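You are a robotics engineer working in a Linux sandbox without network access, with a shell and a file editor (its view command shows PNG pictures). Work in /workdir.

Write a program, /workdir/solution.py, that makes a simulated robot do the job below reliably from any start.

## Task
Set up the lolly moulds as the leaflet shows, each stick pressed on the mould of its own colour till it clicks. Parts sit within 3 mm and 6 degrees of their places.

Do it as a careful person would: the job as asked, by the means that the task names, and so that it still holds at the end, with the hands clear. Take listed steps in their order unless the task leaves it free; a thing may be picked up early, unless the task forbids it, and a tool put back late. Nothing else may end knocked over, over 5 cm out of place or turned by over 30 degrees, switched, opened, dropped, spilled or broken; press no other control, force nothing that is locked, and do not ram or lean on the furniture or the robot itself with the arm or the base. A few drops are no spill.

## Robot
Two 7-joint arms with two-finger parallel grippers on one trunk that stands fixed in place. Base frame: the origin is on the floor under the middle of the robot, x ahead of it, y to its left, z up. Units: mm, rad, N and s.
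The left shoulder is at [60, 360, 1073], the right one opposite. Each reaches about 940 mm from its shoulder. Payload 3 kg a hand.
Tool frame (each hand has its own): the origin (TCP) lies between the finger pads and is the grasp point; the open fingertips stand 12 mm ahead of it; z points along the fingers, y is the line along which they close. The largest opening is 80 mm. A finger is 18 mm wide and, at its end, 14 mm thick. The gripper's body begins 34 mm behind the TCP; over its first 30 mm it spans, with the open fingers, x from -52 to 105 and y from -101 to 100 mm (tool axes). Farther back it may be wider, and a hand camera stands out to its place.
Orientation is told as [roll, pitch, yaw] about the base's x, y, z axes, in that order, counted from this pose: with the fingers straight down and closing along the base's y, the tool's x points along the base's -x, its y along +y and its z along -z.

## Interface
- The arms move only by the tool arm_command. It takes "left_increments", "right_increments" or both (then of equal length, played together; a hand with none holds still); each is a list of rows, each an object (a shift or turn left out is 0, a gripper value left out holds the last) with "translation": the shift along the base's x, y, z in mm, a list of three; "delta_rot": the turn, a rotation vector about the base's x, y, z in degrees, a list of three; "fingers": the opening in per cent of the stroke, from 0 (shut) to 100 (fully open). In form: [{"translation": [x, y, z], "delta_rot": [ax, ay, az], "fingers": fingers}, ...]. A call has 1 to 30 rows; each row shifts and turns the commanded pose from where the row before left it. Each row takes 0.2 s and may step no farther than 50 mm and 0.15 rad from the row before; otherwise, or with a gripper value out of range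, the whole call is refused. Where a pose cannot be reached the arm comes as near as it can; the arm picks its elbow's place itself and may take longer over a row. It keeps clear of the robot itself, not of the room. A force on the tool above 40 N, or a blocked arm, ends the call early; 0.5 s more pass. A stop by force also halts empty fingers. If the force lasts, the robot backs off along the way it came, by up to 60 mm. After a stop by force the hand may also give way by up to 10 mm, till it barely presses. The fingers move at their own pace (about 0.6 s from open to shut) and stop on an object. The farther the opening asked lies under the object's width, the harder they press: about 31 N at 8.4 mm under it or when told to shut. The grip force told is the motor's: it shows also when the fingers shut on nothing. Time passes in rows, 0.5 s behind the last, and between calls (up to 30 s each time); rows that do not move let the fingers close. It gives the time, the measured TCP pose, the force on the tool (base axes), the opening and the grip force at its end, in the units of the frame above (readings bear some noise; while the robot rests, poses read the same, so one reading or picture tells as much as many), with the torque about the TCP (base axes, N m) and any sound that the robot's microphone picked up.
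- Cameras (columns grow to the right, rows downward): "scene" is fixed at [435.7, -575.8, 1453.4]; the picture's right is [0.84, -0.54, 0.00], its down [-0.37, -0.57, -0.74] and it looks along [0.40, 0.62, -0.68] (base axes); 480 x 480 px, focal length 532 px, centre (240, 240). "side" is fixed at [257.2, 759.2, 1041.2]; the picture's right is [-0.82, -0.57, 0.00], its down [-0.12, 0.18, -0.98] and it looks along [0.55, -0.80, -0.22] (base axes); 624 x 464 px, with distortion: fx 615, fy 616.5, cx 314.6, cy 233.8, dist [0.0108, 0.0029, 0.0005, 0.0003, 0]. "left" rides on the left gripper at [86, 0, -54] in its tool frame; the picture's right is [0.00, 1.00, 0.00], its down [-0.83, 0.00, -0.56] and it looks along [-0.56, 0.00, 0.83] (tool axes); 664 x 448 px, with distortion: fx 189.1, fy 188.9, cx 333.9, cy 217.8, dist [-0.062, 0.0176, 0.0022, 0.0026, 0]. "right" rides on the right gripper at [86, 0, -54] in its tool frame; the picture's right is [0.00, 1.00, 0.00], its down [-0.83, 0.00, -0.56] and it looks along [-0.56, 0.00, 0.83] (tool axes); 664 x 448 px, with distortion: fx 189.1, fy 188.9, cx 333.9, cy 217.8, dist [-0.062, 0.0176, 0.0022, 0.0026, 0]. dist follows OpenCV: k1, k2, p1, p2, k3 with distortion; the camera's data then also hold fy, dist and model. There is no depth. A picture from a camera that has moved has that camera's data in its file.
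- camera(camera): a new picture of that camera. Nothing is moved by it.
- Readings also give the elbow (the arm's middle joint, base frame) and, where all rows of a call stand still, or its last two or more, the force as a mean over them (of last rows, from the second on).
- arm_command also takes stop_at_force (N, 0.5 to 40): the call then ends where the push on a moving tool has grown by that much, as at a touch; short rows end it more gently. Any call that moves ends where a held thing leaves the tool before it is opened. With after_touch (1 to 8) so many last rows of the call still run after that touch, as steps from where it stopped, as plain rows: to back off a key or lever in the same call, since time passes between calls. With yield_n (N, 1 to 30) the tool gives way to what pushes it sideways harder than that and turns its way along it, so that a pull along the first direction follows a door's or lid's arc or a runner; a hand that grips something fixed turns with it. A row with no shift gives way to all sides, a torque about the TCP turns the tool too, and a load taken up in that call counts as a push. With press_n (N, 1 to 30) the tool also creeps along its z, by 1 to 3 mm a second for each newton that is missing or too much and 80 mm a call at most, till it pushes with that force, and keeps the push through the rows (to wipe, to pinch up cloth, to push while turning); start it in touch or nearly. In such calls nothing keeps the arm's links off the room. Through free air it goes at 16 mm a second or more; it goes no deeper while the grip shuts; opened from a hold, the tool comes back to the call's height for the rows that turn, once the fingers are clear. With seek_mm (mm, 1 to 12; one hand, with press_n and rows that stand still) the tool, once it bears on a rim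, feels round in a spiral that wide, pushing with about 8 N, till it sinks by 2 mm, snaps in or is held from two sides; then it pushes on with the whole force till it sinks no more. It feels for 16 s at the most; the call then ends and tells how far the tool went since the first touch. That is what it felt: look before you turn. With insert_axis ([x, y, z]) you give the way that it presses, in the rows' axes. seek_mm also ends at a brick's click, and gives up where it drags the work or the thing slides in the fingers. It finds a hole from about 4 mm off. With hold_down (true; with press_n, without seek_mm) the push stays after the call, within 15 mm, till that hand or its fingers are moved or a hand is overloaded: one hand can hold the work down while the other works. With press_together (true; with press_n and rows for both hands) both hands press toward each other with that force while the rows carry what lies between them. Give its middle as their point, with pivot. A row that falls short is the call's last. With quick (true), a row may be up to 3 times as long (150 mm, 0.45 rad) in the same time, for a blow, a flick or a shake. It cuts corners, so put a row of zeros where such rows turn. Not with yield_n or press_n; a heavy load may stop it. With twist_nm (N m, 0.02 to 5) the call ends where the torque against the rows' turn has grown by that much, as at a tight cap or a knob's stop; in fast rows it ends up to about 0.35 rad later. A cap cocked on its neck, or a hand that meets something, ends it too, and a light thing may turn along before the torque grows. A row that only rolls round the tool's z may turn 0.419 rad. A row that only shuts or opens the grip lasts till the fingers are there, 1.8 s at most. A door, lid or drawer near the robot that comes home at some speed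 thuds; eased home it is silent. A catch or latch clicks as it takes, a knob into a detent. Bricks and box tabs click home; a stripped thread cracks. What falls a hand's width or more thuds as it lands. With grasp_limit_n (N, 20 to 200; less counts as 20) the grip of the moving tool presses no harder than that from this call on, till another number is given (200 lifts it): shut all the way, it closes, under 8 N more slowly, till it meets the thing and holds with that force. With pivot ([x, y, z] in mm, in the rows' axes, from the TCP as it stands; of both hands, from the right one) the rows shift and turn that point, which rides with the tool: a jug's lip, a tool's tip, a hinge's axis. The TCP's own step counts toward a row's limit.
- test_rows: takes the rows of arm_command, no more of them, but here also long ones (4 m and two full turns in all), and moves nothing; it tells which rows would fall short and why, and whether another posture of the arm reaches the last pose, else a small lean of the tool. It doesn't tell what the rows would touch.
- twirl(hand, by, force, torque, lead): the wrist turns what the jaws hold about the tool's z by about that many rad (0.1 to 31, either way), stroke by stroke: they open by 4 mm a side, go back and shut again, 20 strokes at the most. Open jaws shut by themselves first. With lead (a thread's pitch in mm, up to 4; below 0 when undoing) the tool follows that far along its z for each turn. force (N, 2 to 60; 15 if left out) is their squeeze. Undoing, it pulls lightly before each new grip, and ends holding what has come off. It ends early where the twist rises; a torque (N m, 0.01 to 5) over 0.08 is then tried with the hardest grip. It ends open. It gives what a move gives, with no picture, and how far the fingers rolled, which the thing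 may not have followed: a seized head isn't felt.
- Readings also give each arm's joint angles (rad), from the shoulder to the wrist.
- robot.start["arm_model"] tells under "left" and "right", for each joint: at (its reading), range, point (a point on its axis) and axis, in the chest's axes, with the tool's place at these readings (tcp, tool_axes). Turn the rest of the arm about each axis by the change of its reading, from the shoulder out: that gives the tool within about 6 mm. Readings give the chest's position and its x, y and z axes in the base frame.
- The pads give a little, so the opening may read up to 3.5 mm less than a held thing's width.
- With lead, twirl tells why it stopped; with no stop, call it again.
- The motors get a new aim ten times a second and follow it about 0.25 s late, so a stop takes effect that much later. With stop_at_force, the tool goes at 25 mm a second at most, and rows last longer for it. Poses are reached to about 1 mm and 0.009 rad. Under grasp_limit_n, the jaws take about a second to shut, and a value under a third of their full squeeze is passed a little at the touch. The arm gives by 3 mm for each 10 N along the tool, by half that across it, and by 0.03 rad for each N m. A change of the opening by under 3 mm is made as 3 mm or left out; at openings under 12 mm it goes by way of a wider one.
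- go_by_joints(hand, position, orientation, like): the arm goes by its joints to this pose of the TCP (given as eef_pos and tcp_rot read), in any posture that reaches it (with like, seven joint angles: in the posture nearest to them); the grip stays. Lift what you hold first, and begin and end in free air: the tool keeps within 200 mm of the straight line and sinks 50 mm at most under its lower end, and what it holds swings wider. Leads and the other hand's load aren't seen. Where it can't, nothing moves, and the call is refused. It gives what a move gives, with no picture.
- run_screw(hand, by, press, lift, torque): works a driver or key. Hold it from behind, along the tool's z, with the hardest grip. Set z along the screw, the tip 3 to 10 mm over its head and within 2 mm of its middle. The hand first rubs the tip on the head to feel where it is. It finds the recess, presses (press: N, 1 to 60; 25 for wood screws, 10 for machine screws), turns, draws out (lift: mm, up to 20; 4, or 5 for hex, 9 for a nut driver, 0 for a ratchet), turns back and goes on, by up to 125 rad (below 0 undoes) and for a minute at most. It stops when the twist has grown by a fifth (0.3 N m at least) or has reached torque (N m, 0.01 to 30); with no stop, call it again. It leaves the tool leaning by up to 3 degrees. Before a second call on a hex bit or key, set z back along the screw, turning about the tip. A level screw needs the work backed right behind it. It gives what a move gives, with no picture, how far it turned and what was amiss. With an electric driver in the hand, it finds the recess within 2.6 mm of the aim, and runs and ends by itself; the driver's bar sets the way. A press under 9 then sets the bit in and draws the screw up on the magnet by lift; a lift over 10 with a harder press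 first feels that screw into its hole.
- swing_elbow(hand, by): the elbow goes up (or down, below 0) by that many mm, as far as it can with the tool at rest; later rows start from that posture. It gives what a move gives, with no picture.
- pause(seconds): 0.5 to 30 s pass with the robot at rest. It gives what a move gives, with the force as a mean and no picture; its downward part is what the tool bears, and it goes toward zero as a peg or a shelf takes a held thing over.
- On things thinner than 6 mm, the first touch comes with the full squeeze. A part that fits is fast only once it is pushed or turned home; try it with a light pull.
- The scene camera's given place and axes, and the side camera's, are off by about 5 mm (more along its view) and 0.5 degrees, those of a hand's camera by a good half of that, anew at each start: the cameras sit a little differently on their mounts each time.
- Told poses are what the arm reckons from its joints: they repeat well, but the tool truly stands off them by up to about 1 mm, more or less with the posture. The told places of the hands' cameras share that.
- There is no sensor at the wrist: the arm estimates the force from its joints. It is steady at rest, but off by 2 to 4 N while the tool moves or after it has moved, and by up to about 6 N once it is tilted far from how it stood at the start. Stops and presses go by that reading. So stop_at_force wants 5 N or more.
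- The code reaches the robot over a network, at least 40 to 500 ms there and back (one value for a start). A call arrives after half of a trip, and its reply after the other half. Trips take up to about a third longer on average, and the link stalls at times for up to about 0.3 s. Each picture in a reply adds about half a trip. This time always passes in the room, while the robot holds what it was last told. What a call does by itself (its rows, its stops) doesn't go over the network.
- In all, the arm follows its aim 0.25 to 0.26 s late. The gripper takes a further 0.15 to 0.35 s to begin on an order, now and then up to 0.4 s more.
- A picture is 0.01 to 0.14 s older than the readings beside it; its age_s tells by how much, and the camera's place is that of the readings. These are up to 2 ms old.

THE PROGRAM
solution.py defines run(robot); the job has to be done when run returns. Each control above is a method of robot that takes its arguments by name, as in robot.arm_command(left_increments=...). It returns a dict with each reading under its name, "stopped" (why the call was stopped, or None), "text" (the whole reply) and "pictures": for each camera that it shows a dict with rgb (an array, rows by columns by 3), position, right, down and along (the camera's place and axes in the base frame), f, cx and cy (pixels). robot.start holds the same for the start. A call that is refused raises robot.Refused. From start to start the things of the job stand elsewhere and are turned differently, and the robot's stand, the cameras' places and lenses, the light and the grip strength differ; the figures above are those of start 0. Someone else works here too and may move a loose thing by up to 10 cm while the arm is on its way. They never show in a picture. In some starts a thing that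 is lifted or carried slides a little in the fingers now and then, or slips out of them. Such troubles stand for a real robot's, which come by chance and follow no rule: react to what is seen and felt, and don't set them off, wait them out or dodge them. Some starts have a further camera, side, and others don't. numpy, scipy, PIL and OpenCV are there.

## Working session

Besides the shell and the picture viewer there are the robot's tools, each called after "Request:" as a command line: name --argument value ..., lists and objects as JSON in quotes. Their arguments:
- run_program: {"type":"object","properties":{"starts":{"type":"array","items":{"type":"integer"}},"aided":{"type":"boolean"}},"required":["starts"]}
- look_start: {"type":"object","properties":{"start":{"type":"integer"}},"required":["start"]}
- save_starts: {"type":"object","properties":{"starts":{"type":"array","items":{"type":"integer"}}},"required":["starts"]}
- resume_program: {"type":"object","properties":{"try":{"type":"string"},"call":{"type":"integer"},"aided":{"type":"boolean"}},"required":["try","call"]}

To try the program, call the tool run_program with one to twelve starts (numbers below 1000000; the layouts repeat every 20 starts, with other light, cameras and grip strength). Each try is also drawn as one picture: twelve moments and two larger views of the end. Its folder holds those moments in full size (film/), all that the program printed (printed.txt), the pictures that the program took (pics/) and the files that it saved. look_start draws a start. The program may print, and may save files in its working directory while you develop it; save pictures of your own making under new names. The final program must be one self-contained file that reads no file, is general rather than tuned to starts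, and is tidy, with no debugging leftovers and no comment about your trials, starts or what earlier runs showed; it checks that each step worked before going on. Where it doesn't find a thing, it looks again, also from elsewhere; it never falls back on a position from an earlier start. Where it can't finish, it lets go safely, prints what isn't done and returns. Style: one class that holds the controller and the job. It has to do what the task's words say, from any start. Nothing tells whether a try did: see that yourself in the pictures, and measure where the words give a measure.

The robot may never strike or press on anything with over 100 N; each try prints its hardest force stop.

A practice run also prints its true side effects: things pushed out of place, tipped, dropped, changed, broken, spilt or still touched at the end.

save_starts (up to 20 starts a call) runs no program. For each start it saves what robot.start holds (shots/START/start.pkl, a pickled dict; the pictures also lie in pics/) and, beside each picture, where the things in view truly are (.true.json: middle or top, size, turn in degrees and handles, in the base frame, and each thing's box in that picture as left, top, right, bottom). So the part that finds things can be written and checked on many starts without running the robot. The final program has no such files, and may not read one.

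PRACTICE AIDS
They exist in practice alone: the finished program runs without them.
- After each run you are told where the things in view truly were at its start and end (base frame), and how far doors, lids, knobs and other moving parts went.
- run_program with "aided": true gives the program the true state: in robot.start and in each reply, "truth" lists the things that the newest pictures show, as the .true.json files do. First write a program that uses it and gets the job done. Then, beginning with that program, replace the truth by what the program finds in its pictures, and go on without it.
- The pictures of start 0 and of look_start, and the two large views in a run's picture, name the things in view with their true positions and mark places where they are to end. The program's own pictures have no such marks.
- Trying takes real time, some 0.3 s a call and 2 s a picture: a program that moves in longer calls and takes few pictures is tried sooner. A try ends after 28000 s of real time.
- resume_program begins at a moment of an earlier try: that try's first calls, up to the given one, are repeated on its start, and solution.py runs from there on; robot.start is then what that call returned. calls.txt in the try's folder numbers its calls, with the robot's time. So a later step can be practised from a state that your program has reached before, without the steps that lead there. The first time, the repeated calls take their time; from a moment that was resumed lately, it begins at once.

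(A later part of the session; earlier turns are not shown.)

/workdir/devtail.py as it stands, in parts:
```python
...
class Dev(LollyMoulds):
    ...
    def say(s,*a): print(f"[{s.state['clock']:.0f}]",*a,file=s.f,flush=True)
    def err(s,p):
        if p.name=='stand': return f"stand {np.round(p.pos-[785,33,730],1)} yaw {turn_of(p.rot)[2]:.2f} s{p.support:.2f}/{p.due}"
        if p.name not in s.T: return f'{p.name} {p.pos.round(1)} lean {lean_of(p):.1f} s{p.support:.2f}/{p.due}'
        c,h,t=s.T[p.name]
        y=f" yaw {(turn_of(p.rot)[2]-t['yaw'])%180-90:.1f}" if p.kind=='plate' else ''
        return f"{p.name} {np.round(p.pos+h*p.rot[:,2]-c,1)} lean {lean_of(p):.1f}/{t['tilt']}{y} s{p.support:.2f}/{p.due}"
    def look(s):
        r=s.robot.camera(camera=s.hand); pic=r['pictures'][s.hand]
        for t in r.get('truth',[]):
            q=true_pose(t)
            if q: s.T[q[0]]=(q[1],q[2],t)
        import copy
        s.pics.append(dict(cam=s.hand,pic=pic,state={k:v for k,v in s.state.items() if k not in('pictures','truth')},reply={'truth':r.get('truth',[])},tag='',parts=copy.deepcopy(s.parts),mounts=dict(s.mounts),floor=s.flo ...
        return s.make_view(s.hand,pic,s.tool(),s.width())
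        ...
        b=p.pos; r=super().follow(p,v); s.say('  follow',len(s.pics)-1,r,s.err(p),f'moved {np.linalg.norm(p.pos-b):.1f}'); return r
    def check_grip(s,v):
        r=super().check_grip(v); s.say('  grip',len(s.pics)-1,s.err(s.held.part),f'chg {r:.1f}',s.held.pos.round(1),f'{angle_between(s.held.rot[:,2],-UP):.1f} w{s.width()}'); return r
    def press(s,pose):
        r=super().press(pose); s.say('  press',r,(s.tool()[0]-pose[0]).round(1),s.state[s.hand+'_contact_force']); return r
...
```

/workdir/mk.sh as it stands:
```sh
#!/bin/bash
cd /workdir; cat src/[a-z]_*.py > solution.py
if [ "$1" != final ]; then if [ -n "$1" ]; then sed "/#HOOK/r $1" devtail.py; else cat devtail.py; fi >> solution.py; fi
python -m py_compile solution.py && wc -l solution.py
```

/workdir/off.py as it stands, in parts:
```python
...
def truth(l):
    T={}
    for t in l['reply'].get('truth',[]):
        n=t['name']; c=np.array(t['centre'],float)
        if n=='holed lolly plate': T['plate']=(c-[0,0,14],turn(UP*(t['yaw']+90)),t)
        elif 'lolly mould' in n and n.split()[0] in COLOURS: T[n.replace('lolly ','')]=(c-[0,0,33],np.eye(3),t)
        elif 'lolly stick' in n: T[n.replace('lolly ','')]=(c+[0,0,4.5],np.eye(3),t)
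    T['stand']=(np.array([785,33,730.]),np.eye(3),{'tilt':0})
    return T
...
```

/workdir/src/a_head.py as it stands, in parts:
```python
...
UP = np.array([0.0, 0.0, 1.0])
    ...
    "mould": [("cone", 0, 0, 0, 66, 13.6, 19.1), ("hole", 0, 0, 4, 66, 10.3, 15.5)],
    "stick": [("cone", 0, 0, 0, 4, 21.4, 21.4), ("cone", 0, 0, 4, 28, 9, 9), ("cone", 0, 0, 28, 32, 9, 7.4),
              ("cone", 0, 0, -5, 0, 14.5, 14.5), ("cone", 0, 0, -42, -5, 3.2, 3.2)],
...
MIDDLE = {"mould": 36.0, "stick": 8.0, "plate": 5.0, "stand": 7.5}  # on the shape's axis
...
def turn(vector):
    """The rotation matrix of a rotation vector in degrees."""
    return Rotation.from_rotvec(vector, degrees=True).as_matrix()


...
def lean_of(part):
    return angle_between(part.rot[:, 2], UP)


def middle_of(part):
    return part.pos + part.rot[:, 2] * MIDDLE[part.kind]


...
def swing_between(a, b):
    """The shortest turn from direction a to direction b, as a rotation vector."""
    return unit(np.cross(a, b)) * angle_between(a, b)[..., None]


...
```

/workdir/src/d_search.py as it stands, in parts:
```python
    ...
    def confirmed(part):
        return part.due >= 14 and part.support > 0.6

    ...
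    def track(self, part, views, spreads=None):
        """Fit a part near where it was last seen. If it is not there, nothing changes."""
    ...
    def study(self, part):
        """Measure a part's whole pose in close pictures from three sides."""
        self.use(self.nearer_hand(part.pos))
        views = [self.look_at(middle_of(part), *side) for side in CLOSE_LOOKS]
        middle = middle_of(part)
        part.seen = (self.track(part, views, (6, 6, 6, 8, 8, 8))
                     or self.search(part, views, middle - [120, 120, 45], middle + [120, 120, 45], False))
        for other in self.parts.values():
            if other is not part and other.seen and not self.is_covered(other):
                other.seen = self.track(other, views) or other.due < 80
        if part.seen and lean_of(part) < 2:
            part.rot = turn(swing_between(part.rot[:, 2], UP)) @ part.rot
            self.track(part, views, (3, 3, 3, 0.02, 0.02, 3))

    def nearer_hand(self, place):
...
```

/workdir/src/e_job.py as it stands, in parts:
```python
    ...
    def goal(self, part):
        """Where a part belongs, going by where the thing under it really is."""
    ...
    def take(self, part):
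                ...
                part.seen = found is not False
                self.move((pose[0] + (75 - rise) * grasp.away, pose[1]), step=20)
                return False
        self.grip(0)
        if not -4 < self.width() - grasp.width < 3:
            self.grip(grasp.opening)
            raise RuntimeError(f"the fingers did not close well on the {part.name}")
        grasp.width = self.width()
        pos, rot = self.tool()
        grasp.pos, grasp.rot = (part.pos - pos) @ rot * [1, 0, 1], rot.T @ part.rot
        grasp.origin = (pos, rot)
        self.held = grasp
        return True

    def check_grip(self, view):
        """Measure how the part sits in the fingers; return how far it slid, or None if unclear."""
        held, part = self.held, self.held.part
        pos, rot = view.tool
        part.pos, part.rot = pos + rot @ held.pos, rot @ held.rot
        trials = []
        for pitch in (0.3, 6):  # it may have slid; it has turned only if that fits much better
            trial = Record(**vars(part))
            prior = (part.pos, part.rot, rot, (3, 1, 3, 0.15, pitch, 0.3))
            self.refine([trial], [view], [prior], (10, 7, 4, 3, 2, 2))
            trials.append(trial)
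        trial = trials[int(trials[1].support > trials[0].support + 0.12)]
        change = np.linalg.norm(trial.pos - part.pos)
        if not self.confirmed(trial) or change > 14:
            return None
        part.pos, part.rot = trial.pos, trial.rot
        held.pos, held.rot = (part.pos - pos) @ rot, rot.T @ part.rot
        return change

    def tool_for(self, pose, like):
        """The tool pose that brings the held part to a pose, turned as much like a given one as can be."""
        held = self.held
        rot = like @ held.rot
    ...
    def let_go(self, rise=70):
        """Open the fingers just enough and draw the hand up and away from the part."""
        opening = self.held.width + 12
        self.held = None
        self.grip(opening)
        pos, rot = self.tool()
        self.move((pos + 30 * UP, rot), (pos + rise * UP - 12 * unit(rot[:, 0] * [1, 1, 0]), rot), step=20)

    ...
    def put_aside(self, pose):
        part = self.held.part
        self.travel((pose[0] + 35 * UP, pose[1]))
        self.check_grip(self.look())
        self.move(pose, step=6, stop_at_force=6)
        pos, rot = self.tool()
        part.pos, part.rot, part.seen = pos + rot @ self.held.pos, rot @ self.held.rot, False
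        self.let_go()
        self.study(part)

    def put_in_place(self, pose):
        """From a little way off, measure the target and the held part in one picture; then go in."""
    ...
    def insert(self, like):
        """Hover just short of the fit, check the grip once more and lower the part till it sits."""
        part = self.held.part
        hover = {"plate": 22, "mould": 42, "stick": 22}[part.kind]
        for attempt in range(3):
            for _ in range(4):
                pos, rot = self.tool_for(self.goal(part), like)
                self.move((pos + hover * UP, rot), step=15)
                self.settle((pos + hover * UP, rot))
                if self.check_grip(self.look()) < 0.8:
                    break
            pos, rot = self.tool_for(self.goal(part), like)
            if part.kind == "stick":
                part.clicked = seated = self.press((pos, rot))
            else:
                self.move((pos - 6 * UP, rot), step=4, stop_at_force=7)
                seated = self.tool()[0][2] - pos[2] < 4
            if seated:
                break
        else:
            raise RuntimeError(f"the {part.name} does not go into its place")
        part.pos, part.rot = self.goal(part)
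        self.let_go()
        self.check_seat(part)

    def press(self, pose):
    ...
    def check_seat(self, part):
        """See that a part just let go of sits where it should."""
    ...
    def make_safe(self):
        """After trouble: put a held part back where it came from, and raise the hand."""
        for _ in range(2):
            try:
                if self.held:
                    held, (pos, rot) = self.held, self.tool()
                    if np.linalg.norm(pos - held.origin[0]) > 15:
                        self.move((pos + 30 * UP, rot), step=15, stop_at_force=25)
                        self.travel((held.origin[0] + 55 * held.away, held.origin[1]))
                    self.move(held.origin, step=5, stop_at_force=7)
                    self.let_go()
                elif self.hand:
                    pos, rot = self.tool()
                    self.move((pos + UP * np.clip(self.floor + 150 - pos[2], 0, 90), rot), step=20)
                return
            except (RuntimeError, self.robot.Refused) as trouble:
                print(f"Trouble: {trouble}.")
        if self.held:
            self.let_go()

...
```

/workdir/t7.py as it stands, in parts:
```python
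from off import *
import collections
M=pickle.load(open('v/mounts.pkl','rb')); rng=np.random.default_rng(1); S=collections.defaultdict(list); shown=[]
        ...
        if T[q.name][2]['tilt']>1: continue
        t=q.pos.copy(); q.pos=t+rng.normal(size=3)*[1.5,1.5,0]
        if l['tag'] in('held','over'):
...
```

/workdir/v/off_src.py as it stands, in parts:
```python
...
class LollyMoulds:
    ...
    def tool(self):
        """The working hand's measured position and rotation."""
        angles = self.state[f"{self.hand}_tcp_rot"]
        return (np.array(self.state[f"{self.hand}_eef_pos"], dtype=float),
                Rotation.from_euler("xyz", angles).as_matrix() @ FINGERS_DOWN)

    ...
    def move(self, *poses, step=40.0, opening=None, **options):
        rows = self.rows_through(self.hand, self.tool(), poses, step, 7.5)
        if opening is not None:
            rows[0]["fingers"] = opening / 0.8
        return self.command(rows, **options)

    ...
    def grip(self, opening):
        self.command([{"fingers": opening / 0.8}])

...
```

View /workdir/v/a.png

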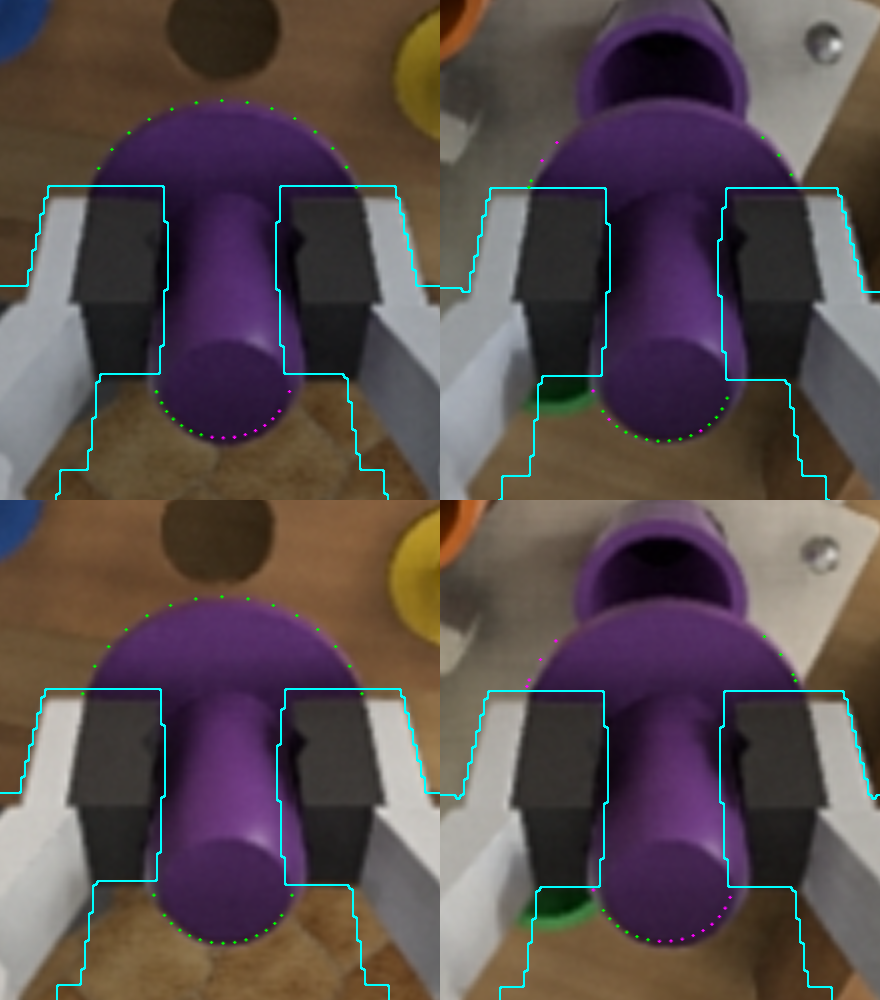

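```bash
cd /workdir; sed -i 's/c+\[0,0,4.5\]/c+[0,0,5.0]/' off.py; sed -i 's/c,-4.5/c,-5.0/' devtail.py
sed -i 's/("cone", 0, 0, 4, 28, 9, 9), ("cone", 0, 0, 28, 32, 9, 7.4),/("cone", 0, 0, 4, 28, 9, 9), ("cone", 0, 0, 28, 32, 9, 7.8),/' src/a_head.py
sed -i 's/^        t=q.pos.copy(); q.pos=t+rng/        if len(sys.argv)>1 and q.kind!=sys.argv[1]: continue\n        t=q.pos.copy(); q.pos=t+rng/; s/^import collections/import collections,sys/' t7.py
sed -i 's/^        if not ok or q.support<.7: print(s,i,q.name,l\[.tag.\],ok,round(q.support,2),q.due)/        if not ok or q.support<.7 or np.linalg.norm(d[:2])>1.5: print(s,i,q.name,l["tag"],ok,round(q.support,2),q.due,d.round(1))/' t7.py
python t7.py
```

```text
1 63 green stick over True 1.0 25 [-1.2 -1.  -1.7]
1 68 yellow stick over True 1.0 22 [-1.5 -0.3 -1.5]
5 38 yellow mould over False 0.22 86 [ 3.8 -1.8 -0.9]
9 10 plate pre True 1.0 213 [-2.3 -8.1 -0. ]
12 65 green stick over True 1.0 26 [-1.8 -0.3 -1.7]
('plate', 'pre') 12 mean [ -0.01  -0.68  -0.07   0.     0.99 206.67] sd [0.73 2.24 0.04] min s 0.99 204.0
('plate', 'at') 10 mean [  0.08  -0.3   -0.11   0.     0.81 153.  ] sd [0.24 0.32 0.1 ] min s 0.71 136.0
('plate', 'held') 8 mean [  0.07  -0.28  -0.07   0.14   0.85 139.25] sd [0.43 0.44 0.45] min s 0.79 133.0
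('plate', 'over') 8 mean [ -0.13  -0.39  -0.03   0.1    0.85 138.25] sd [0.43 0.41 0.38] min s 0.79 131.0
('plate', 'placed') 8 mean [  0.21  -0.12  -0.     0.     0.98 197.12] sd [0.33 0.24 0.05] min s 0.97 192.0
('mould', 'pre') 49 mean [ 0.05 -0.04  0.01  0.    0.97 90.9 ] sd [0.12 0.15 0.01] min s 0.89 66.0
('mould', 'at') 48 mean [ 0.06 -0.24  0.03  0.    0.92 79.1 ] sd [0.18 0.18 0.03] min s 0.79 60.0
('mould', 'held') 48 mean [ 0.04 -0.33  0.17  0.11  0.89 88.5 ] sd [0.37 0.32 0.32] min s 0.85 76.0
('mould', 'over') 48 mean [ 0.35 -0.26  0.2   0.12  0.88 90.54] sd [0.63 0.29 0.35] min s 0.22 77.0
('mould', 'placed') 48 mean [ 0.02 -0.03 -0.    0.    0.99 70.35] sd [0.34 0.33 0.01] min s 0.96 69.0
('stick', 'pre') 48 mean [-0.13  0.01  0.    0.    1.   38.  ] sd [0.48 0.37 0.  ] min s 0.97 38.0
('stick', 'at') 48 mean [-0.37 -0.07  0.    0.    0.95 39.17] sd [0.42 0.31 0.01] min s 0.85 35.0
('stick', 'held') 46 mean [-0.22 -0.28 -0.5   0.13  0.96 32.85] sd [0.39 0.33 0.58] min s 0.85 30.0
('stick', 'over') 46 mean [-0.6  -0.17 -0.91  0.16  0.98 24.89] sd [0.7  0.38 0.78] min s 0.91 22.0
('stick', 'placed') 47 mean [ 0.21  0.07 -0.    0.    0.99 38.13] sd [0.42 0.34 0.  ] min s 0.92 30.0
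```

```bash
cd /workdir; python - <<'E'
def sub(f,a,b):
    s=open(f).read(); assert s.count(a)==1,(f,a,s.count(a)); open(f,'w').write(s.replace(a,b))
J='src/e_job.py'
sub(J,'''    def check_grip(self, view):
        """Measure how the part sits in the fingers; return how far it slid, or None if unclear."""''','''    def check_grip(self, view, noise=1.6):
        """Measure how the part sits in the fingers. True if it has clearly slid."""''')
sub(J,'''        if not self.confirmed(trial) or change > 14:
            return None
        part.pos, part.rot = trial.pos, trial.rot
        held.pos, held.rot = (part.pos - pos) @ rot, rot.T @ part.rot
        return change
''','''        if not self.confirmed(trial) or change > 14:
            return False
        if change > noise or trial is trials[1]:
            part.pos, part.rot = trial.pos, trial.rot
        else:
            part.pos = part.pos + 0.3 * (trial.pos - part.pos)
        held.pos, held.rot = (part.pos - pos) @ rot, rot.T @ part.rot
        return change > noise
''')
sub(J,'''                if self.check_grip(self.look()) < 0.8:
                    break
''','''                if not self.check_grip(self.look(), noise=1.0 if attempt else 2.3):
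                    break
''')
sub(J,'''                    self.move(held.origin, step=5, stop_at_force=7)
                    self.let_go()
''','''                    self.move(held.origin, step=5, stop_at_force=7)
                    self.let_go()
''')
sub(J,'''        opening = self.held.width + 12
        self.held = None
        self.grip(opening)
        pos, rot = self.tool()
''','''        held, self.held = self.held, None
        pos, rot = self.tool()
        held.part.pos, held.part.rot = pos + rot @ held.pos, rot @ held.rot
        self.grip(held.width + 12)
''')
sub(J,'''        pos, rot = self.tool()
        part.pos, part.rot, part.seen = pos + rot @ self.held.pos, rot @ self.held.rot, False
        self.let_go()
        self.study(part)
''','''        self.let_go()
        self.study(part)
''')
sub(J,'''        part.pos, part.rot = self.goal(part)
        self.let_go()
        self.check_seat(part)
''','''        self.let_go()
        part.pos, part.rot = self.goal(part)
        self.check_seat(part)
''')
S='src/d_search.py'
sub(S,'''        if part.seen and lean_of(part) < 2:
            part.rot = turn(swing_between(part.rot[:, 2], UP)) @ part.rot
            self.track(part, views, (3, 3, 3, 0.02, 0.02, 3))
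''','''        if part.seen and lean_of(part) < 15:  # it stands upright, unless that fits clearly worse
            level = Record(**vars(part))
            level.rot = turn(swing_between(part.rot[:, 2], UP)) @ part.rot
            level.pos = middle_of(part) - MIDDLE[part.kind] * UP
            if self.track(level, views, (3, 3, 3, 0.02, 0.02, 3)) and level.support > part.support - 0.08:
                vars(part).update(vars(level))
''')
D='devtail.py'
sub(D,'''    def check_grip(s,v):
        r=super().check_grip(v); s.say('  grip',len(s.pics)-1,s.err(s.held.part),f'chg {r:.1f}',''','''    def check_grip(s,v,**k):
        b=s.held.pos; r=super().check_grip(v,**k); s.say('  grip',len(s.pics)-1,s.err(s.held.part),f'{r} chg {np.linalg.norm(s.held.pos-b):.1f} {s.last}',''')
sub(D,'''    def press(s,pose):''','''    def confirmed(s,p):
        s.last=f'{p.support:.2f}/{p.due}'; return super().confirmed(p)
    def press(s,pose):''')
E
./mk.sh
```

```text
1335 solution.py
```

Request:
run_program --starts '[3,2]' --aided true

```text
start 3: the program ran to its end; ended at 1298 s after 1153 calls; force stops 0; side effects: none; picture: runs/010_start3/film.png
truly, at the start (base frame, mm): holed lolly plate middle [685.0, 313.0, 744.0], turned -90.0 degrees; red lolly mould middle [867.0, 363.0, 763.0], turned -90.0 degrees; yellow lolly mould middle [867.0, 223.0, 763.0], turned -90.0 degrees; green lolly mould middle [797.0, 363.0, 763.0], turned -90.0 degrees; blue lolly mould middle [867.0, 293.0, 763.0], turned -90.0 degrees; orange lolly mould middle [797.0, 293.0, 763.0], turned -90.0 degrees; purple lolly mould middle [797.0, 223.0, 763.0], turned -90.0 degrees; red lolly stick middle [796.0, -247.0, 775.0], turned -90.0 degrees; yellow lolly stick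 middle [714.0, -319.0, 775.0], turned -90.0 degrees; green lolly stick middle [796.0, -319.0, 775.0], turned -90.0 degrees; blue lolly stick middle [714.0, -175.0, 775.0], turned -90.0 degrees; orange lolly stick middle [796.0, -175.0, 775.0], turned -90.0 degrees; purple lolly stick middle [714.0, -247.0, 775.0], turned -90.0 degrees; lolly board middle [755.0, 43.0, 750.0], turned -90.0 degrees; lolly stand middle [777.0, 33.0, 755.0], turned -90.0 degrees
truly, at the end (base frame, mm): holed lolly plate middle [776.0, 38.0, 780.0], turned -92.0 degrees; red lolly mould middle [742.0, 104.0, 771.0], turned -136.0 degrees; yellow lolly mould middle [740.0, 39.0, 771.0], turned -117.0 degrees; green lolly mould middle [739.0, -22.0, 773.0], turned -108.0 degrees; blue lolly mould middle [814.0, 100.0, 771.0], turned -98.0 degrees; orange lolly mould middle [812.0, 38.0, 771.0], turned -164.0 degrees; purple lolly mould middle [810.0, -26.0, 771.0], turned -158.0 degrees; red lolly stick middle [742.0, 104.0, 800.0], turned -72.0 degrees; yellow lolly stick middle [740.0, 39.0, 799.0], turned -62.0 degrees; green lolly stick middle [748.0, -23.0, 800.0], turned -67.0 degrees; blue lolly stick middle [814.0, 100.0, 799.0], turned -69.0 degrees; orange lolly stick middle [812.0, 38.0, 800.0], turned -65.0 degrees; purple lolly stick middle [810.0, -26.0, 800.0], turned -55.0 degrees
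Trouble: the blue stick does not go into its place.
Trouble: the blue stick does not go into its place.
Trouble: the blue stick does not go into its place.
Trouble: the blue stick does not go into its place.
Trouble: the blue stick does not go into its place.
Trouble: the green stick does not go into its place.
Trouble: the green stick does not go into its place.
Trouble: the green stick does not go into its place.
Trouble: the green stick does not go into its place.
Trouble: the green stick does not go into its place.
Trouble: there is no way to take hold of the plate.
Trouble: there is no way to take hold of the plate.
Trouble: there is no way to take hold of the plate.
Trouble: there is no way to take hold of the plate.
Trouble: there is no way to take hold of the plate.
Not done: plate, purple mould, orange mould, blue mould, green mould, yellow mould, red mould, purple stick, orange stick, blue stick, green stick, yellow stick, red stick

start 2: the program ran to its end; ended at 118 s after 70 calls; force stops 0; side effects: none; picture: runs/010_start2/film.png
truly, at the start (base frame, mm): holed lolly plate middle [685.0, 313.0, 744.0], turned -90.0 degrees; red lolly mould middle [867.0, 363.0, 763.0], turned -90.0 degrees; yellow lolly mould middle [867.0, 223.0, 763.0], turned -90.0 degrees; green lolly mould middle [797.0, 363.0, 763.0], turned -90.0 degrees; blue lolly mould middle [867.0, 293.0, 763.0], turned -90.0 degrees; orange lolly mould middle [797.0, 293.0, 763.0], turned -90.0 degrees; purple lolly mould middle [797.0, 223.0, 763.0], turned -90.0 degrees; red lolly stick middle [796.0, -247.0, 775.0], turned -90.0 degrees; yellow lolly stick middle [714.0, -319.0, 775.0], turned -90.0 degrees; green lolly stick middle [796.0, -319.0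, 775.0], turned -90.0 degrees; blue lolly stick middle [714.0, -175.0, 775.0], turned -90.0 degrees; orange lolly stick middle [796.0, -175.0, 775.0], turned -90.0 degrees; purple lolly stick middle [714.0, -247.0, 775.0], turned -90.0 degrees; lolly board middle [755.0, 43.0, 750.0], turned -90.0 degrees; lolly stand middle [777.0, 33.0, 755.0], turned -90.0 degrees
truly, at the end (base frame, mm): holed lolly plate middle [685.0, 313.0, 744.0], turned -90.0 degrees; red lolly mould middle [867.0, 363.0, 763.0], turned -90.0 degrees; yellow lolly mould middle [867.0, 223.0, 763.0], turned -90.0 degrees; green lolly mould middle [797.0, 363.0, 763.0], turned -90.0 degrees; blue lolly mould middle [867.0, 293.0, 763.0], turned -90.0 degrees; orange lolly mould middle [797.0, 293.0, 763.0], turned -90.0 degrees; purple lolly mould middle [797.0, 223.0, 763.0], turned -90.0 degrees; red lolly stick middle [796.0, -247.0, 775.0], turned -90.0 degrees; yellow lolly stick middle [714.0, -319.0, 775.0], turned -90.0 degrees; green lolly stick middle [796.0, -319.0, 775.0], turned -90.0 degrees; blue lolly stick middle [714.0, -175.0, 775.0], turned -90.0 degrees; orange lolly stick middle [796.0, -175.0, 775.0], turned -90.0 degrees; purple lolly stick middle [714.0, -247.0, 775.0], turned -90.0 degrees; lolly stand middle [777.0, 33.0, 755.0], turned -90.0 degrees; lolly board middle [755.0, 43.0, 750.0], turned -90.0 degrees
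Trouble: the fingers did not close well on the plate.
Trouble: the left hand fell short of its aim.
Trouble: the left hand fell short of its aim.
Trouble: the left hand fell short of its aim.
Trouble: the left hand fell short of its aim.
Trouble: the left hand fell short of its aim.
Trouble: the left hand fell short of its aim.
Not done: plate, purple mould, orange mould, blue mould, green mould, yellow mould, red mould, purple stick, orange stick, blue stick, green stick, yellow stick, red stick
```

```bash
cd /workdir; cat runs/010_start2/log.txt | cut -c1-200; tail -32 runs/010_start2/calls.txt | cut -c1-260
```

```text
[72] mounts {'left': ([1.6, 1.0, 1.1], [-0.14, -0.17, -0.14]), 'right': ([-0.9, -1.7, -0.2], [0.29, -0.13, -0.05])} floor 730.1
[72]    plate [-0.8 -0.4  0.1] lean 0.0/0 yaw -0.1 s0.92/1421 True
[72]    stand [-0.7  0.2  0.5] yaw 0.10 s0.96/584 True
[72]    red mould [-0.6 -0.1 -0.6] lean 0.0/0 s0.90/476 True
[72]    orange mould [-0.9 -0.2  0.1] lean 0.0/0 s1.00/658 True
[72]    yellow mould [-0.9 -0.1  0.1] lean 0.0/0 s0.98/627 True
[72]    green mould [-0.9 -0.2 -0.2] lean 0.0/0 s0.92/621 True
[72]    blue mould [-0.9 -0.3  0.1] lean 0.0/0 s0.99/559 True
[72]    purple mould [-0.9 -0.   0.2] lean 0.0/0 s0.96/626 True
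[72]    red stick [0.2 0.5 0.4] lean 0.0/0 s1.00/310 True
[72]    orange stick [0.2 0.7 0.6] lean 0.0/0 s1.00/307 True
[72]    yellow stick [ -0.6 -35.7 -23.9] lean 0.0/0 s0.09/305 True
[72]    green stick [0.2 0.3 0.7] lean 0.0/0 s1.00/310 True
[72]    blue stick [-0.4  0.9  0.7] lean 0.0/0 s1.00/308 True
[72]    purple stick [-0.4  0.6  0.8] lean 0.0/0 s0.99/297 True
[80] map 14 ['pobgyr']
[81] map 15 ['pobgyr']
[81] PLAN plate [684. 313. 730.] lean 0 goal ['left', 23, 0, 22] open 66 roll -176 tilt 22 0.5s
[88]   follow 16 True plate [-0.6 -0.4  0.1] lean 0.0/0 yaw -0.0 s0.99/204 moved 0.2
[89]   follow 17 True plate [-0.7 -0.3  0.1] lean 0.0/0 yaw -0.0 s0.99/200 moved 0.1
[90]   follow 18 True plate [-0.7 -0.4  0.2] lean 0.0/0 yaw -0.0 s0.96/174 moved 0.1
[94] SAFE RuntimeError: the fingers did not close well on the plate
[105] SAFE RuntimeError: the left hand fell short of its aim
[109] SAFE RuntimeError: the left hand fell short of its aim
[111] SAFE RuntimeError: the left hand fell short of its aim
[114] SAFE RuntimeError: the left hand fell short of its aim
[116] SAFE NoneType: None
[118] real 167 pics 21
39 81.5 s test_rows
40 84.6 s arm_command
41 87.7 s arm_command
42 87.7 s camera
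43 88.8 s arm_command
44 88.9 s camera
45 90.4 s arm_command
46 90.5 s camera
47 92.1 s arm_command
48 93.5 s arm_command
49 95.0 s arm_command
50 97.4 s arm_command
51 97.4 s camera
52 100.6 s arm_command
53 100.7 s camera
54 104.3 s arm_command
55 105.0 s arm_command
56 105.8 s arm_command
57 107.8 s arm_command
58 108.6 s arm_command
59 109.3 s arm_command
60 110.3 s arm_command
61 111.0 s arm_command
62 111.8 s arm_command
63 112.7 s arm_command
64 113.5 s arm_command
65 114.2 s arm_command
66 115.2 s arm_command
67 115.9 s arm_command
68 116.6 s arm_command
69 117.6 s arm_command
70 118.3 s arm_command
```

```bash
cd /workdir; head -170 runs/010_start3/log.txt | cut -c1-170
```

```text
[75] mounts {'left': ([2.6, 1.0, 2.2], [-0.02, -0.1, -0.03]), 'right': ([0.1, 0.3, 2.5], [0.13, -0.06, 0.07])} floor 731.3
[75]    plate [ 0.8 -0.8  1. ] lean 0.0/0 yaw -0.1 s0.91/1420 True
[75]    stand [ 1.  -0.8  1.4] yaw 0.10 s0.96/586 True
[75]    red mould [ 1.  -0.6  1.3] lean 0.0/0 s0.93/478 True
[75]    orange mould [ 0.8 -0.6  1.4] lean 0.0/0 s1.00/658 True
[75]    yellow mould [ 0.8 -0.8  1.4] lean 0.0/0 s0.98/625 True
[75]    green mould [ 0.8 -0.6  1.3] lean 0.0/0 s0.95/625 True
[75]    blue mould [ 0.8 -0.9  1.6] lean 0.0/0 s0.99/562 True
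[75]    purple mould [ 0.8 -0.7  1.2] lean 0.0/0 s0.97/631 True
[75]    red stick [0.3 1.1 0.5] lean 0.0/0 s1.00/310 True
[75]    orange stick [0.3 1.4 0.6] lean 0.0/0 s1.00/303 True
[75]    yellow stick [-0.3  0.7  1.1] lean 0.0/0 s0.71/299 True
[75]    green stick [0.3 0.7 0.6] lean 0.0/0 s1.00/319 True
[75]    blue stick [-0.5  1.4  0.6] lean 0.0/0 s1.00/301 True
[75]    purple stick [-0.3  1.2  0.9] lean 0.0/0 s1.00/298 True
[83] map 14 ['pobgyr']
[84] map 15 ['pobgyr']
[84] PLAN plate [686. 312. 731.] lean 0 goal ['left', 23, 0, 22] open 66 roll -176 tilt 22 0.5s
[92]   follow 16 True plate [1.3 0.  1. ] lean 0.0/0 yaw 0.0 s0.99/204 moved 1.0
[93]   follow 17 True plate [1.2 0.  1.1] lean 0.0/0 yaw 0.0 s0.96/171 moved 0.1
[95]   follow 18 True plate [ 1.3 -0.1  1.2] lean 0.0/0 yaw 0.0 s0.85/144 moved 0.2
[99]   grip 19 plate [1.3 0.5 1.3] lean 0.3/0 yaw 0.1 s0.85/144 False chg 0.2 0.90/144 [-8.9  0.1 21.6] 22.0 w50.0
[102]   grip 20 plate [ 1.3 -0.1  1.2] lean 0.4/0 yaw -0.2 s0.85/144 False chg 0.2 0.88/144 [-8.9 -0.  21.5] 22.0 w50.0
[102]   follow 20 True stand [ 0.8 -0.2  1.4] yaw 0.03 s1.00/75 moved 0.6
[106]   grip 21 plate [ 0.7 -0.5  1.7] lean 0.1/0 yaw 0.1 s0.85/144 False chg 0.1 0.87/144 [-8.9 -0.  21.4] 22.0 w50.0
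[109]    cmd None stopped in row 7 (left hand): the force on the tool changed by as much as was asked; the c [786.6  32.5 790.8] [1.7, 0.5, 2.4]
[112]   seat 22 True plate [1.1 0.3 1.4] lean 0.0/0 yaw 0.2 s1.00/201 off [ 0.3 -0.5  0. ]
[112] PLAN purple mould [798. 223. 731.] lean 0 goal ['left', 57, 0, 34] open 52 roll -132 tilt 34 0.9s
[115]   follow 23 True purple mould [ 0.8 -0.5  1.3] lean 0.0/0 s1.00/72 moved 0.6
[116]   follow 24 True purple mould [ 0.8 -0.2  1.3] lean 0.0/0 s1.00/82 moved 0.3
[118]   follow 25 True purple mould [ 1.  -0.3  1.4] lean 0.0/0 s1.00/75 moved 0.2
[123]   grip 26 purple mould [0.6 0.2 1.8] lean 0.1/0 s1.00/75 False chg 0.4 0.95/82 [-31.3  -0.1  47. ] 33.9 w37.2
[127]   grip 27 purple mould [ 1.3 -0.3  2. ] lean 0.5/0 s1.00/75 False chg 0.3 0.87/93 [-31.2   0.2  46.9] 33.9 w37.2
[127]   follow 27 True plate [ 0.8 -0.4  1.4] lean 0.0/0 yaw 0.2 s0.98/115 moved 0.8
[129]   grip 28 purple mould [ 0.5 -0.2  1.9] lean 0.2/0 s1.00/75 False chg 0.3 0.87/93 [-30.9   0.2  46.7] 33.9 w37.2
[133]    cmd None stopped in row 13 (left hand): the force on the tool changed by as much as was asked; the  [821.5 -30.8 795.9] [0.6, 0.8, 1.5]
[136]   seat 29 True purple mould [ 0.9 -0.4  1.4] lean 0.0/0 s1.00/72 off [-0.2 -0.1  0. ]
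[136] PLAN orange mould [798. 293. 731.] lean 0 goal ['left', 57, 0, 22] open 52 roll -135 tilt 22 1.3s
[140]   follow 30 True orange mould [0.9 0.1 1.4] lean 0.0/0 s1.00/94 moved 0.3
[142]   follow 31 True orange mould [ 1.  -0.2  1.5] lean 0.0/0 s1.00/94 moved 0.3
[144]   follow 32 True orange mould [ 1.2 -0.5  1.6] lean 0.0/0 s1.00/94 moved 0.3
[148]   grip 33 orange mould [1.1 0.4 1.9] lean 0.1/0 s1.00/94 False chg 0.3 0.99/94 [-21.7  -0.   52.8] 22.1 w37.2
[152]   grip 34 orange mould [ 0.4 -0.4  1.8] lean 0.4/1 s1.00/94 False chg 0.3 0.89/93 [-21.4  -0.   52.6] 22.1 w37.2
[152]   follow 34 True plate [ 1.3 -0.2  1.4] lean 0.0/0 yaw 0.1 s0.98/122 moved 0.5
[155]   grip 35 orange mould [ 0.5 -0.9  2.1] lean 0.2/1 s1.00/94 False chg 0.2 0.89/93 [-21.2  -0.   52.6] 22.1 w37.2
[158]    cmd None stopped in row 12 (left hand): the force on the tool changed by as much as was asked; the  [822.5  32.6 796.5] [1.2, 0.5, 1.6]
[161]   seat 36 True orange mould [ 0.8 -0.3  1.4] lean 0.0/0 s1.00/72 off [0.5 0.8 0. ]
[161] PLAN blue mould [868. 293. 732.] lean 0 goal ['left', 57, 0, 22] open 52 roll -130 tilt 22 1.2s
[166]   follow 37 True blue mould [0.5 0.2 1.6] lean 0.0/0 s0.99/82 moved 0.4
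[167]   follow 38 True blue mould [ 0.7 -0.1  1.6] lean 0.0/0 s1.00/65 moved 0.5
[169]   follow 39 True blue mould [0.8 0.2 1.7] lean 0.0/0 s1.00/63 moved 0.4
[173]   grip 40 blue mould [0.5 0.4 1.6] lean 0.1/0 s1.00/63 False chg 0.2 1.00/66 [-21.6   0.1  53.1] 22.2 w36.8
[177]   grip 41 blue mould [ 0.6 -0.2  2.3] lean 0.1/0 s1.00/63 False chg 0.2 0.97/92 [-21.5   0.2  53. ] 22.2 w36.8
[177]   follow 41 True plate [0.6 0.5 1.4] lean 0.0/0 yaw 0.1 s0.95/84 moved 0.9
[180]   grip 42 blue mould [ 0.4 -0.3  1.9] lean 0.2/0 s1.00/63 False chg 0.2 0.99/93 [-21.4   0.2  52.8] 22.2 w36.8
[184]    cmd None stopped in row 13 (left hand): the force on the tool changed by as much as was asked; the  [821.4  95.5 797. ] [3.1, 1.8, -0.4]
[186]   seat 43 True blue mould [0.7 0.1 1.4] lean 0.0/0 s1.00/72 off [ 0.2 -0.5  0. ]
[186] PLAN green mould [797. 363. 731.] lean 0 goal ['left', 57, 0, 22] open 52 roll -180 tilt 22 0.5s
[190]   follow 44 True green mould [1.1 0.1 1.3] lean 0.0/0 s0.93/89 moved 0.9
[191]   follow 45 True green mould [ 0.3 -0.9  1.5] lean 0.0/0 s0.95/88 moved 64.2
[192] PLAN green mould [823. 422. 731.] lean 0 goal ['left', 57, 0, 22] open 52 roll -179 tilt 22 0.4s
[194]   follow 46 True green mould [ 1.3 -0.1  1.5] lean 0.0/0 s1.00/94 moved 22.6
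[195] PLAN green mould [832. 443. 732.] lean 0 goal ['left', 57, 0, 22] open 52 roll -176 tilt 22 0.4s
[197]   follow 47 True green mould [ 1.4 -0.   1.6] lean 0.0/0 s1.00/84 moved 0.1
[198]   follow 48 True green mould [ 1.5 -0.1  1.6] lean 0.0/0 s0.95/73 moved 0.2
[200]   follow 49 True green mould [ 1.4 -0.1  1.6] lean 0.0/0 s0.95/79 moved 0.2
[204]   grip 50 green mould [ 1.1 -1.   1.2] lean 0.1/0 s0.95/79 False chg 0.3 0.95/86 [-21.4  -0.1  53.3] 22.0 w36.8
[208]   grip 51 green mould [ 1.4 -0.3  1.8] lean 0.1/0 s0.95/79 False chg 0.1 0.91/92 [-21.4  -0.   53.3] 22.0 w36.8
[208]   follow 51 True plate [ 1.2 -0.1  1.4] lean 0.0/0 yaw 0.2 s0.96/165 moved 0.9
[211]   grip 52 green mould [ 0.8 -1.   1.6] lean 0.4/0 s0.95/79 False chg 0.2 0.90/90 [-21.3  -0.   53.2] 22.0 w36.8
[215]    cmd None stopped in row 12 (left hand): the force on the tool changed by as much as was asked; the  [750.7 -31.3 797.1] [0.0, 1.7, 1.8]
[218]   seat 53 True green mould [ 0.7 -0.5  1.4] lean 0.0/0 s0.96/73 off [ 0.2 -0.3  0. ]
[218] PLAN yellow mould [868. 223. 731.] lean 0 goal ['left', 57, 0, 22] open 52 roll -175 tilt 22 1.2s
[221]   follow 54 True yellow mould [ 0.8 -0.7  1.4] lean 0.0/0 s1.00/94 moved 0.8
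[222]   follow 55 True yellow mould [ 0.9 -0.4  1.4] lean 0.0/0 s0.99/94 moved 0.3
[224]   follow 56 True yellow mould [ 0.8 -0.5  1.5] lean 0.0/0 s0.89/94 moved 0.1
[228]   grip 57 yellow mould [0.9 0.2 1.6] lean 0.0/0 s0.89/94 False chg 0.3 0.85/94 [-19.9   0.1  52.9] 22.0 w37.6
[231]   grip 58 yellow mould [ 1.3 -0.8  1.8] lean 0.2/0 s0.89/94 False chg 0.2 0.88/90 [-19.7   0.2  52.8] 22.0 w37.6
[231]   follow 58 True plate [ 1.2 -0.2  1.4] lean 0.0/0 yaw 0.1 s0.96/128 moved 0.1
[234]   grip 59 yellow mould [ 1.  -0.2  2.1] lean 0.2/0 s0.89/94 False chg 0.3 0.86/81 [-19.5   0.4  52.7] 22.0 w37.6
[238]    cmd None stopped in row 12 (left hand): the force on the tool changed by as much as was asked; the  [748.9  32.  795.9] [1.7, 1.2, 1.7]
[240]   seat 60 True yellow mould [ 1.3 -0.8  1.4] lean 0.0/0 s0.99/72 off [ 0.1 -0.5  0. ]
[240] PLAN red mould [868. 363. 731.] lean 0 goal ['left', 57, 0, 22] open 52 roll -175 tilt 22 0.5s
[244]   follow 61 True red mould [ 1.  -0.1  1.3] lean 0.0/0 s1.00/84 moved 0.4
[245]   follow 62 True red mould [ 0.9 -0.1  1.4] lean 0.0/0 s0.97/66 moved 0.1
[247]   follow 63 True red mould [ 1.  -0.1  1.5] lean 0.0/0 s0.98/64 moved 0.1
[251]   grip 64 red mould [1.  0.5 1.4] lean 0.1/1 s0.98/64 False chg 0.4 0.92/71 [-21.2   0.3  52.4] 22.0 w37.6
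[254]   grip 65 red mould [ 1.2 -0.8  1.6] lean 0.4/1 s0.98/64 False chg 0.2 0.92/92 [-21.    0.4  52.4] 22.0 w37.6
[254]   follow 65 True plate [ 1.1 -0.   1.3] lean 0.0/0 yaw 0.1 s0.89/100 moved 0.2
[258]   grip 66 red mould [ 1.2 -0.5  1.1] lean 0.2/0 s0.98/64 False chg 0.2 0.87/85 [-20.9   0.5  52.4] 22.0 w37.6
[261]    cmd None stopped in row 12 (left hand): the force on the tool changed by as much as was asked; the  [750.4  95.7 796. ] [0.9, -0.1, 2.8]
[264]   seat 67 True red mould [ 0.8 -0.7  1.3] lean 0.0/0 s1.00/72 off [-0.2  0.4  0. ]
[264] PLAN purple stick [ 714. -246.  781.] lean 0 goal ['right', 22, 0, 22] open 34 roll -160 tilt 22 0.9s
[271]   follow 68 True purple stick [-0.6  0.8  0.9] lean 0.0/0 s1.00/38 moved 0.5
[272]   follow 69 True purple stick [-0.2  0.7  0.9] lean 0.0/0 s1.00/48 moved 0.5
[274]   follow 70 True purple stick [-0.4  0.7  0.9] lean 0.0/0 s0.90/39 moved 0.2
[277]   grip 71 purple stick [-0.1  0.7  0.2] lean 0.1/0 s0.90/39 False chg 0.1 0.94/34 [-8.8 -0.1 19.7] 22.1 w17.6
[280]   grip 72 purple stick [-0.1  0.5  0.3] lean 0.2/0 s0.90/39 False chg 0.3 0.97/31 [-8.9 -0.3 19.9] 22.1 w17.6
[280]   follow 72 True purple mould [0.3 1.2 1.4] lean 0.0/0 s0.94/77 moved 1.7
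[282]   grip 73 purple stick [-0.8  0.1 -0.5] lean 0.2/0 s0.90/39 False chg 0.2 0.95/22 [-9.1 -0.3 20.1] 22.1 w17.2
[285]    cmd snap None [822.2 -30.  827.2] [1.2, -0.9, 8.3]
[286]   press True [-0.1 -0.1 -0.2] [2.3, -0.3, 4.4]
[289]   seat 74 True purple stick [-0.5  0.8  0.4] lean 0.0/0 s1.00/33 off [0.2 0.6 0. ]
[289] PLAN orange stick [ 796. -174.  781.] lean 0 goal ['right', 22, 0, 28] open 34 roll -168 tilt 28 1.5s
[292]   follow 75 True orange stick [0.4 1.2 0.6] lean 0.0/0 s1.00/38 moved 0.1
[294]   follow 76 True orange stick [-0.1  1.2  0.6] lean 0.0/0 s0.96/47 moved 0.6
[296]   follow 77 True orange stick [-0.1  1.   0.6] lean 0.0/0 s0.92/37 moved 0.2
[299]   grip 78 orange stick [-0.4  0.8 -0.1] lean 0.1/0 s0.92/37 False chg 0.2 0.97/32 [-10.4  -0.1  18.4] 28.0 w18.0
[302]   grip 79 orange stick [-0.3  0.4  0.4] lean 0.4/0 s0.92/37 False chg 0.1 1.00/27 [-10.3  -0.1  18.4] 28.0 w18.0
[302]   follow 79 True orange mould [-0.3  0.8  1.4] lean 0.0/0 s1.00/59 moved 1.6
[306]   grip 80 orange stick [0.1 0.2 0. ] lean 0.1/0 s0.92/37 False chg 0.3 1.00/22 [-10.5  -0.2  18.6] 28.0 w18.0
[310]    cmd snap None [822.7  34.7 825.8] [-0.3, 0.0, 6.2]
[311]   press True [-0.2  1.1 -0.9] [0.4, 1.6, 0.1]
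[314]   seat 81 True orange stick [-0.7  0.7  0.4] lean 0.0/0 s1.00/34 off [-0.4  0.9  0. ]
[314] PLAN blue stick [ 714. -174.  781.] lean 0 upright ['right', 22, 0, 42] open 34 roll -165 tilt 42 12.6s
[320]   follow 82 True blue stick [-0.4  1.5  0.6] lean 0.0/0 s1.00/36 moved 0.2
[322]   follow 83 True blue stick [-0.5  1.1  0.6] lean 0.0/0 s1.00/38 moved 0.4
[324]   follow 84 True blue stick [-0.6  1.1  0.6] lean 0.0/0 s1.00/24 moved 0.1
[327]   grip 85 blue stick [-0.   0.  -0.6] lean 0.1/0 s1.00/24 False chg 0.2 1.00/20 [-14.4  -0.1  16.1] 41.6 w17.6
[327] ASIDE [822.  94. 843.] [  21.  -36.    0. -179.]
[331]   grip 86 blue stick [0.2 0.3 0.4] lean 0.5/0 s1.00/24 False chg 0.2 1.00/17 [-14.5  -0.3  16.2] 41.6 w17.6
[351]   study 89 True blue stick [ 0.3 -0.5  1.2] lean 0.0/0 s0.99/86 lost: []
[351] PLAN blue stick [822.  95. 824.] lean 0 goal ['left', 22, 0, 22] open 34 roll -179 tilt 22 1.1s
[355]   follow 90 True blue stick [ 0.5 -0.5  1.2] lean 0.0/0 s1.00/28 moved 0.3
[356]   follow 91 True blue stick [ 0.5 -0.8  1.2] lean 0.0/0 s0.97/39 moved 0.4
[358]   follow 92 True blue stick [ 0.4 -0.9  1.2] lean 0.0/0 s0.97/29 moved 0.1
[361]   grip 93 blue stick [ 0.7 -0.8  0.6] lean 0.0/0 s0.97/29 False chg 0.3 0.96/25 [-8.3  0.2 20.9] 22.0 w17.6
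[365]    cmd snap None [822.9  95.3 827.9] [1.7, 0.5, 9.1]
[366]   press True [-0.6  0.5  0.2] [2.0, -0.9, 1.4]
[369]   seat 94 True blue stick [ 0.5 -0.   1.5] lean 0.0/0 s1.00/25 off [-1.4  1.   0. ]
[369] PLAN green stick [ 797. -320.  781.] lean 0 goal ['right', 22, 0, 8] open 34 roll -176 tilt 8 0.7s
[376]   follow 95 True green stick [0.3 0.7 0.6] lean 0.0/0 s1.00/47 moved 1.8
[377]   follow 96 True green stick [0.3 0.5 0.6] lean 0.0/0 s1.00/48 moved 0.1
[379]   follow 97 True green stick [-0.   0.4  0.6] lean 0.0/0 s0.98/43 moved 0.4
[383]   grip 98 green stick [-0.2  0.5  0. ] lean 0.2/0 s0.98/43 False chg 0.1 0.92/37 [-3.2 -0.  21.9] 8.1 w18.0
[386]   grip 99 green stick [-0.1  0.6  0. ] lean 0.3/0 s0.98/43 False chg 0.2 0.97/37 [-3.  -0.1 21.9] 8.1 w18.0
[386]   follow 99 True green mould [-0.1  0.9  1.4] lean 0.0/0 s0.97/71 moved 1.4
[390]   grip 100 green stick [ 0.2 -0.2  0.4] lean 0.1/1 s0.98/43 False chg 0.3 0.93/27 [-3.2 -0.3 22. ] 8.1 w18.0
[394]    cmd snap None [751.  -30.1 827. ] [-0.8, -1.0, 7.9]
[395]   press True [ 0.6 -0.1 -0.1] [0.8, -0.6, 0.7]
[397]   seat 101 True green stick [-0.2  1.3  1.4] lean 0.0/0 s0.95/40 off [-0.1  0.4  0. ]
[397] PLAN yellow stick [ 714. -319.  781.] lean 0 goal ['right', 22, 0, 15] open 34 roll -177 tilt 15 0.8s
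[401]   follow 102 True yellow stick [-0.4  0.2  1.1] lean 0.0/0 s1.00/38 moved 0.3
[402]   follow 103 True yellow stick [-0.6  0.3  1.1] lean 0.0/0 s0.88/50 moved 0.2
[404]   follow 104 True yellow stick [-0.1  0.3  1.1] lean 0.0/0 s0.90/42 moved 0.5
[408]   grip 105 yellow stick [0.3 0.2 0.3] lean 0.0/0 s0.90/42 False chg 0.2 0.94/35 [-5.6 -0.  22.3] 15.0 w18.0
[411]   grip 106 yellow stick [-0.1  0.8  1. ] lean 0.0/0 s0.90/42 False chg 0.1 0.94/34 [-5.7 -0.1 22.3] 15.0 w18.0
[411]   follow 106 True yellow mould [0.  0.8 1.4] lean 0.0/0 s0.99/73 moved 1.6
[415]   grip 107 yellow stick [0.2 0.5 1.2] lean 0.1/0 s0.90/42 False chg 0.1 0.96/25 [-5.7 -0.2 22.3] 15.0 w18.0
[419]    cmd snap None [749.6  32.3 828. ] [0.1, -0.4, 7.7]
[420]   press True [ 0.2 -0.3  0.1] [2.0, 0.0, 0.4]
[423]   seat 108 True yellow stick [0.1 0.7 0.4] lean 0.0/0 s1.00/40 off [ 0.1 -0.1  0. ]
[423] PLAN red stick [ 796. -246.  781.] lean 0 goal ['right', 22, 0, 22] open 34 roll -182 tilt 22 0.8s
[426]   follow 109 True red stick [0.2 0.7 0.5] lean 0.0/0 s1.00/38 moved 0.2
[428]   follow 110 True red stick [0.4 1.3 0.5] lean 0.0/0 s1.00/48 moved 0.6
[430]   follow 111 True red stick [0.1 0.9 0.5] lean 0.0/0 s1.00/38 moved 0.5
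[433]   grip 112 red stick [-0.  -0.3 -0.3] lean 0.1/0 s1.00/38 False chg 0.2 0.94/34 [-8.1 -0.1 20. ] 21.9 w17.6
[437]   grip 113 red stick [-0.9  0.1  0.1] lean 0.1/0 s1.00/38 False chg 0.2 0.97/32 [-8.3 -0.2 20.1] 21.9 w17.6
[437]   follow 113 True red mould [-0.1  0.7  1.3] lean 0.0/0 s0.95/76 moved 1.1
[441]   grip 114 red stick [-0.2 -0.4  0.1] lean 0.1/0 s1.00/38 False chg 0.3 1.00/24 [-8.2 -0.5 20.2] 21.9 w17.6
[445]    cmd snap None [749.6  96.9 826.1] [-0.5, -1.0, 7.5]
[446]   press True [ 0.2  0.4 -0.9] [-1.6, -1.2, 1.4]
[448]   seat 115 True red stick [-0.2  0.6  0.3] lean 0.0/0 s1.00/32 off [-0.1  1.   0. ]
[458]   insp True plate [0.3 0.6 0.8] lean 0.3/0 yaw 0.0 s0.93/353 [-0.6 -0.1 -0.6]
[458]   insp True purple mould [-0.7  0.2  1.4] lean 0.0/0 s0.94/77 [0.1 0.3 1. ]
[458]   insp True orange mould [-0.3  0.8  1.4] lean 0.0/0 s1.00/59 [0.5 0.9 0.6]
[458]   insp True blue mould [ 1.9 -1.   1.5] lean 0.0/0 s0.86/0 [ 1.7 -0.9  0.3]
[458]   insp True green mould [-0.1  0.9  1.4] lean 0.0/0 s0.97/71 [0.6 0.1 1. ]
[458]   insp True yellow mould [0.  0.8 1.4] lean 0.0/0 s0.99/73 [-0.2 -0.1  0.6]
[458]   insp True red mould [-0.1 -0.3  1.3] lean 0.0/0 s0.95/76 [-0.3  0.8  0.2]
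```

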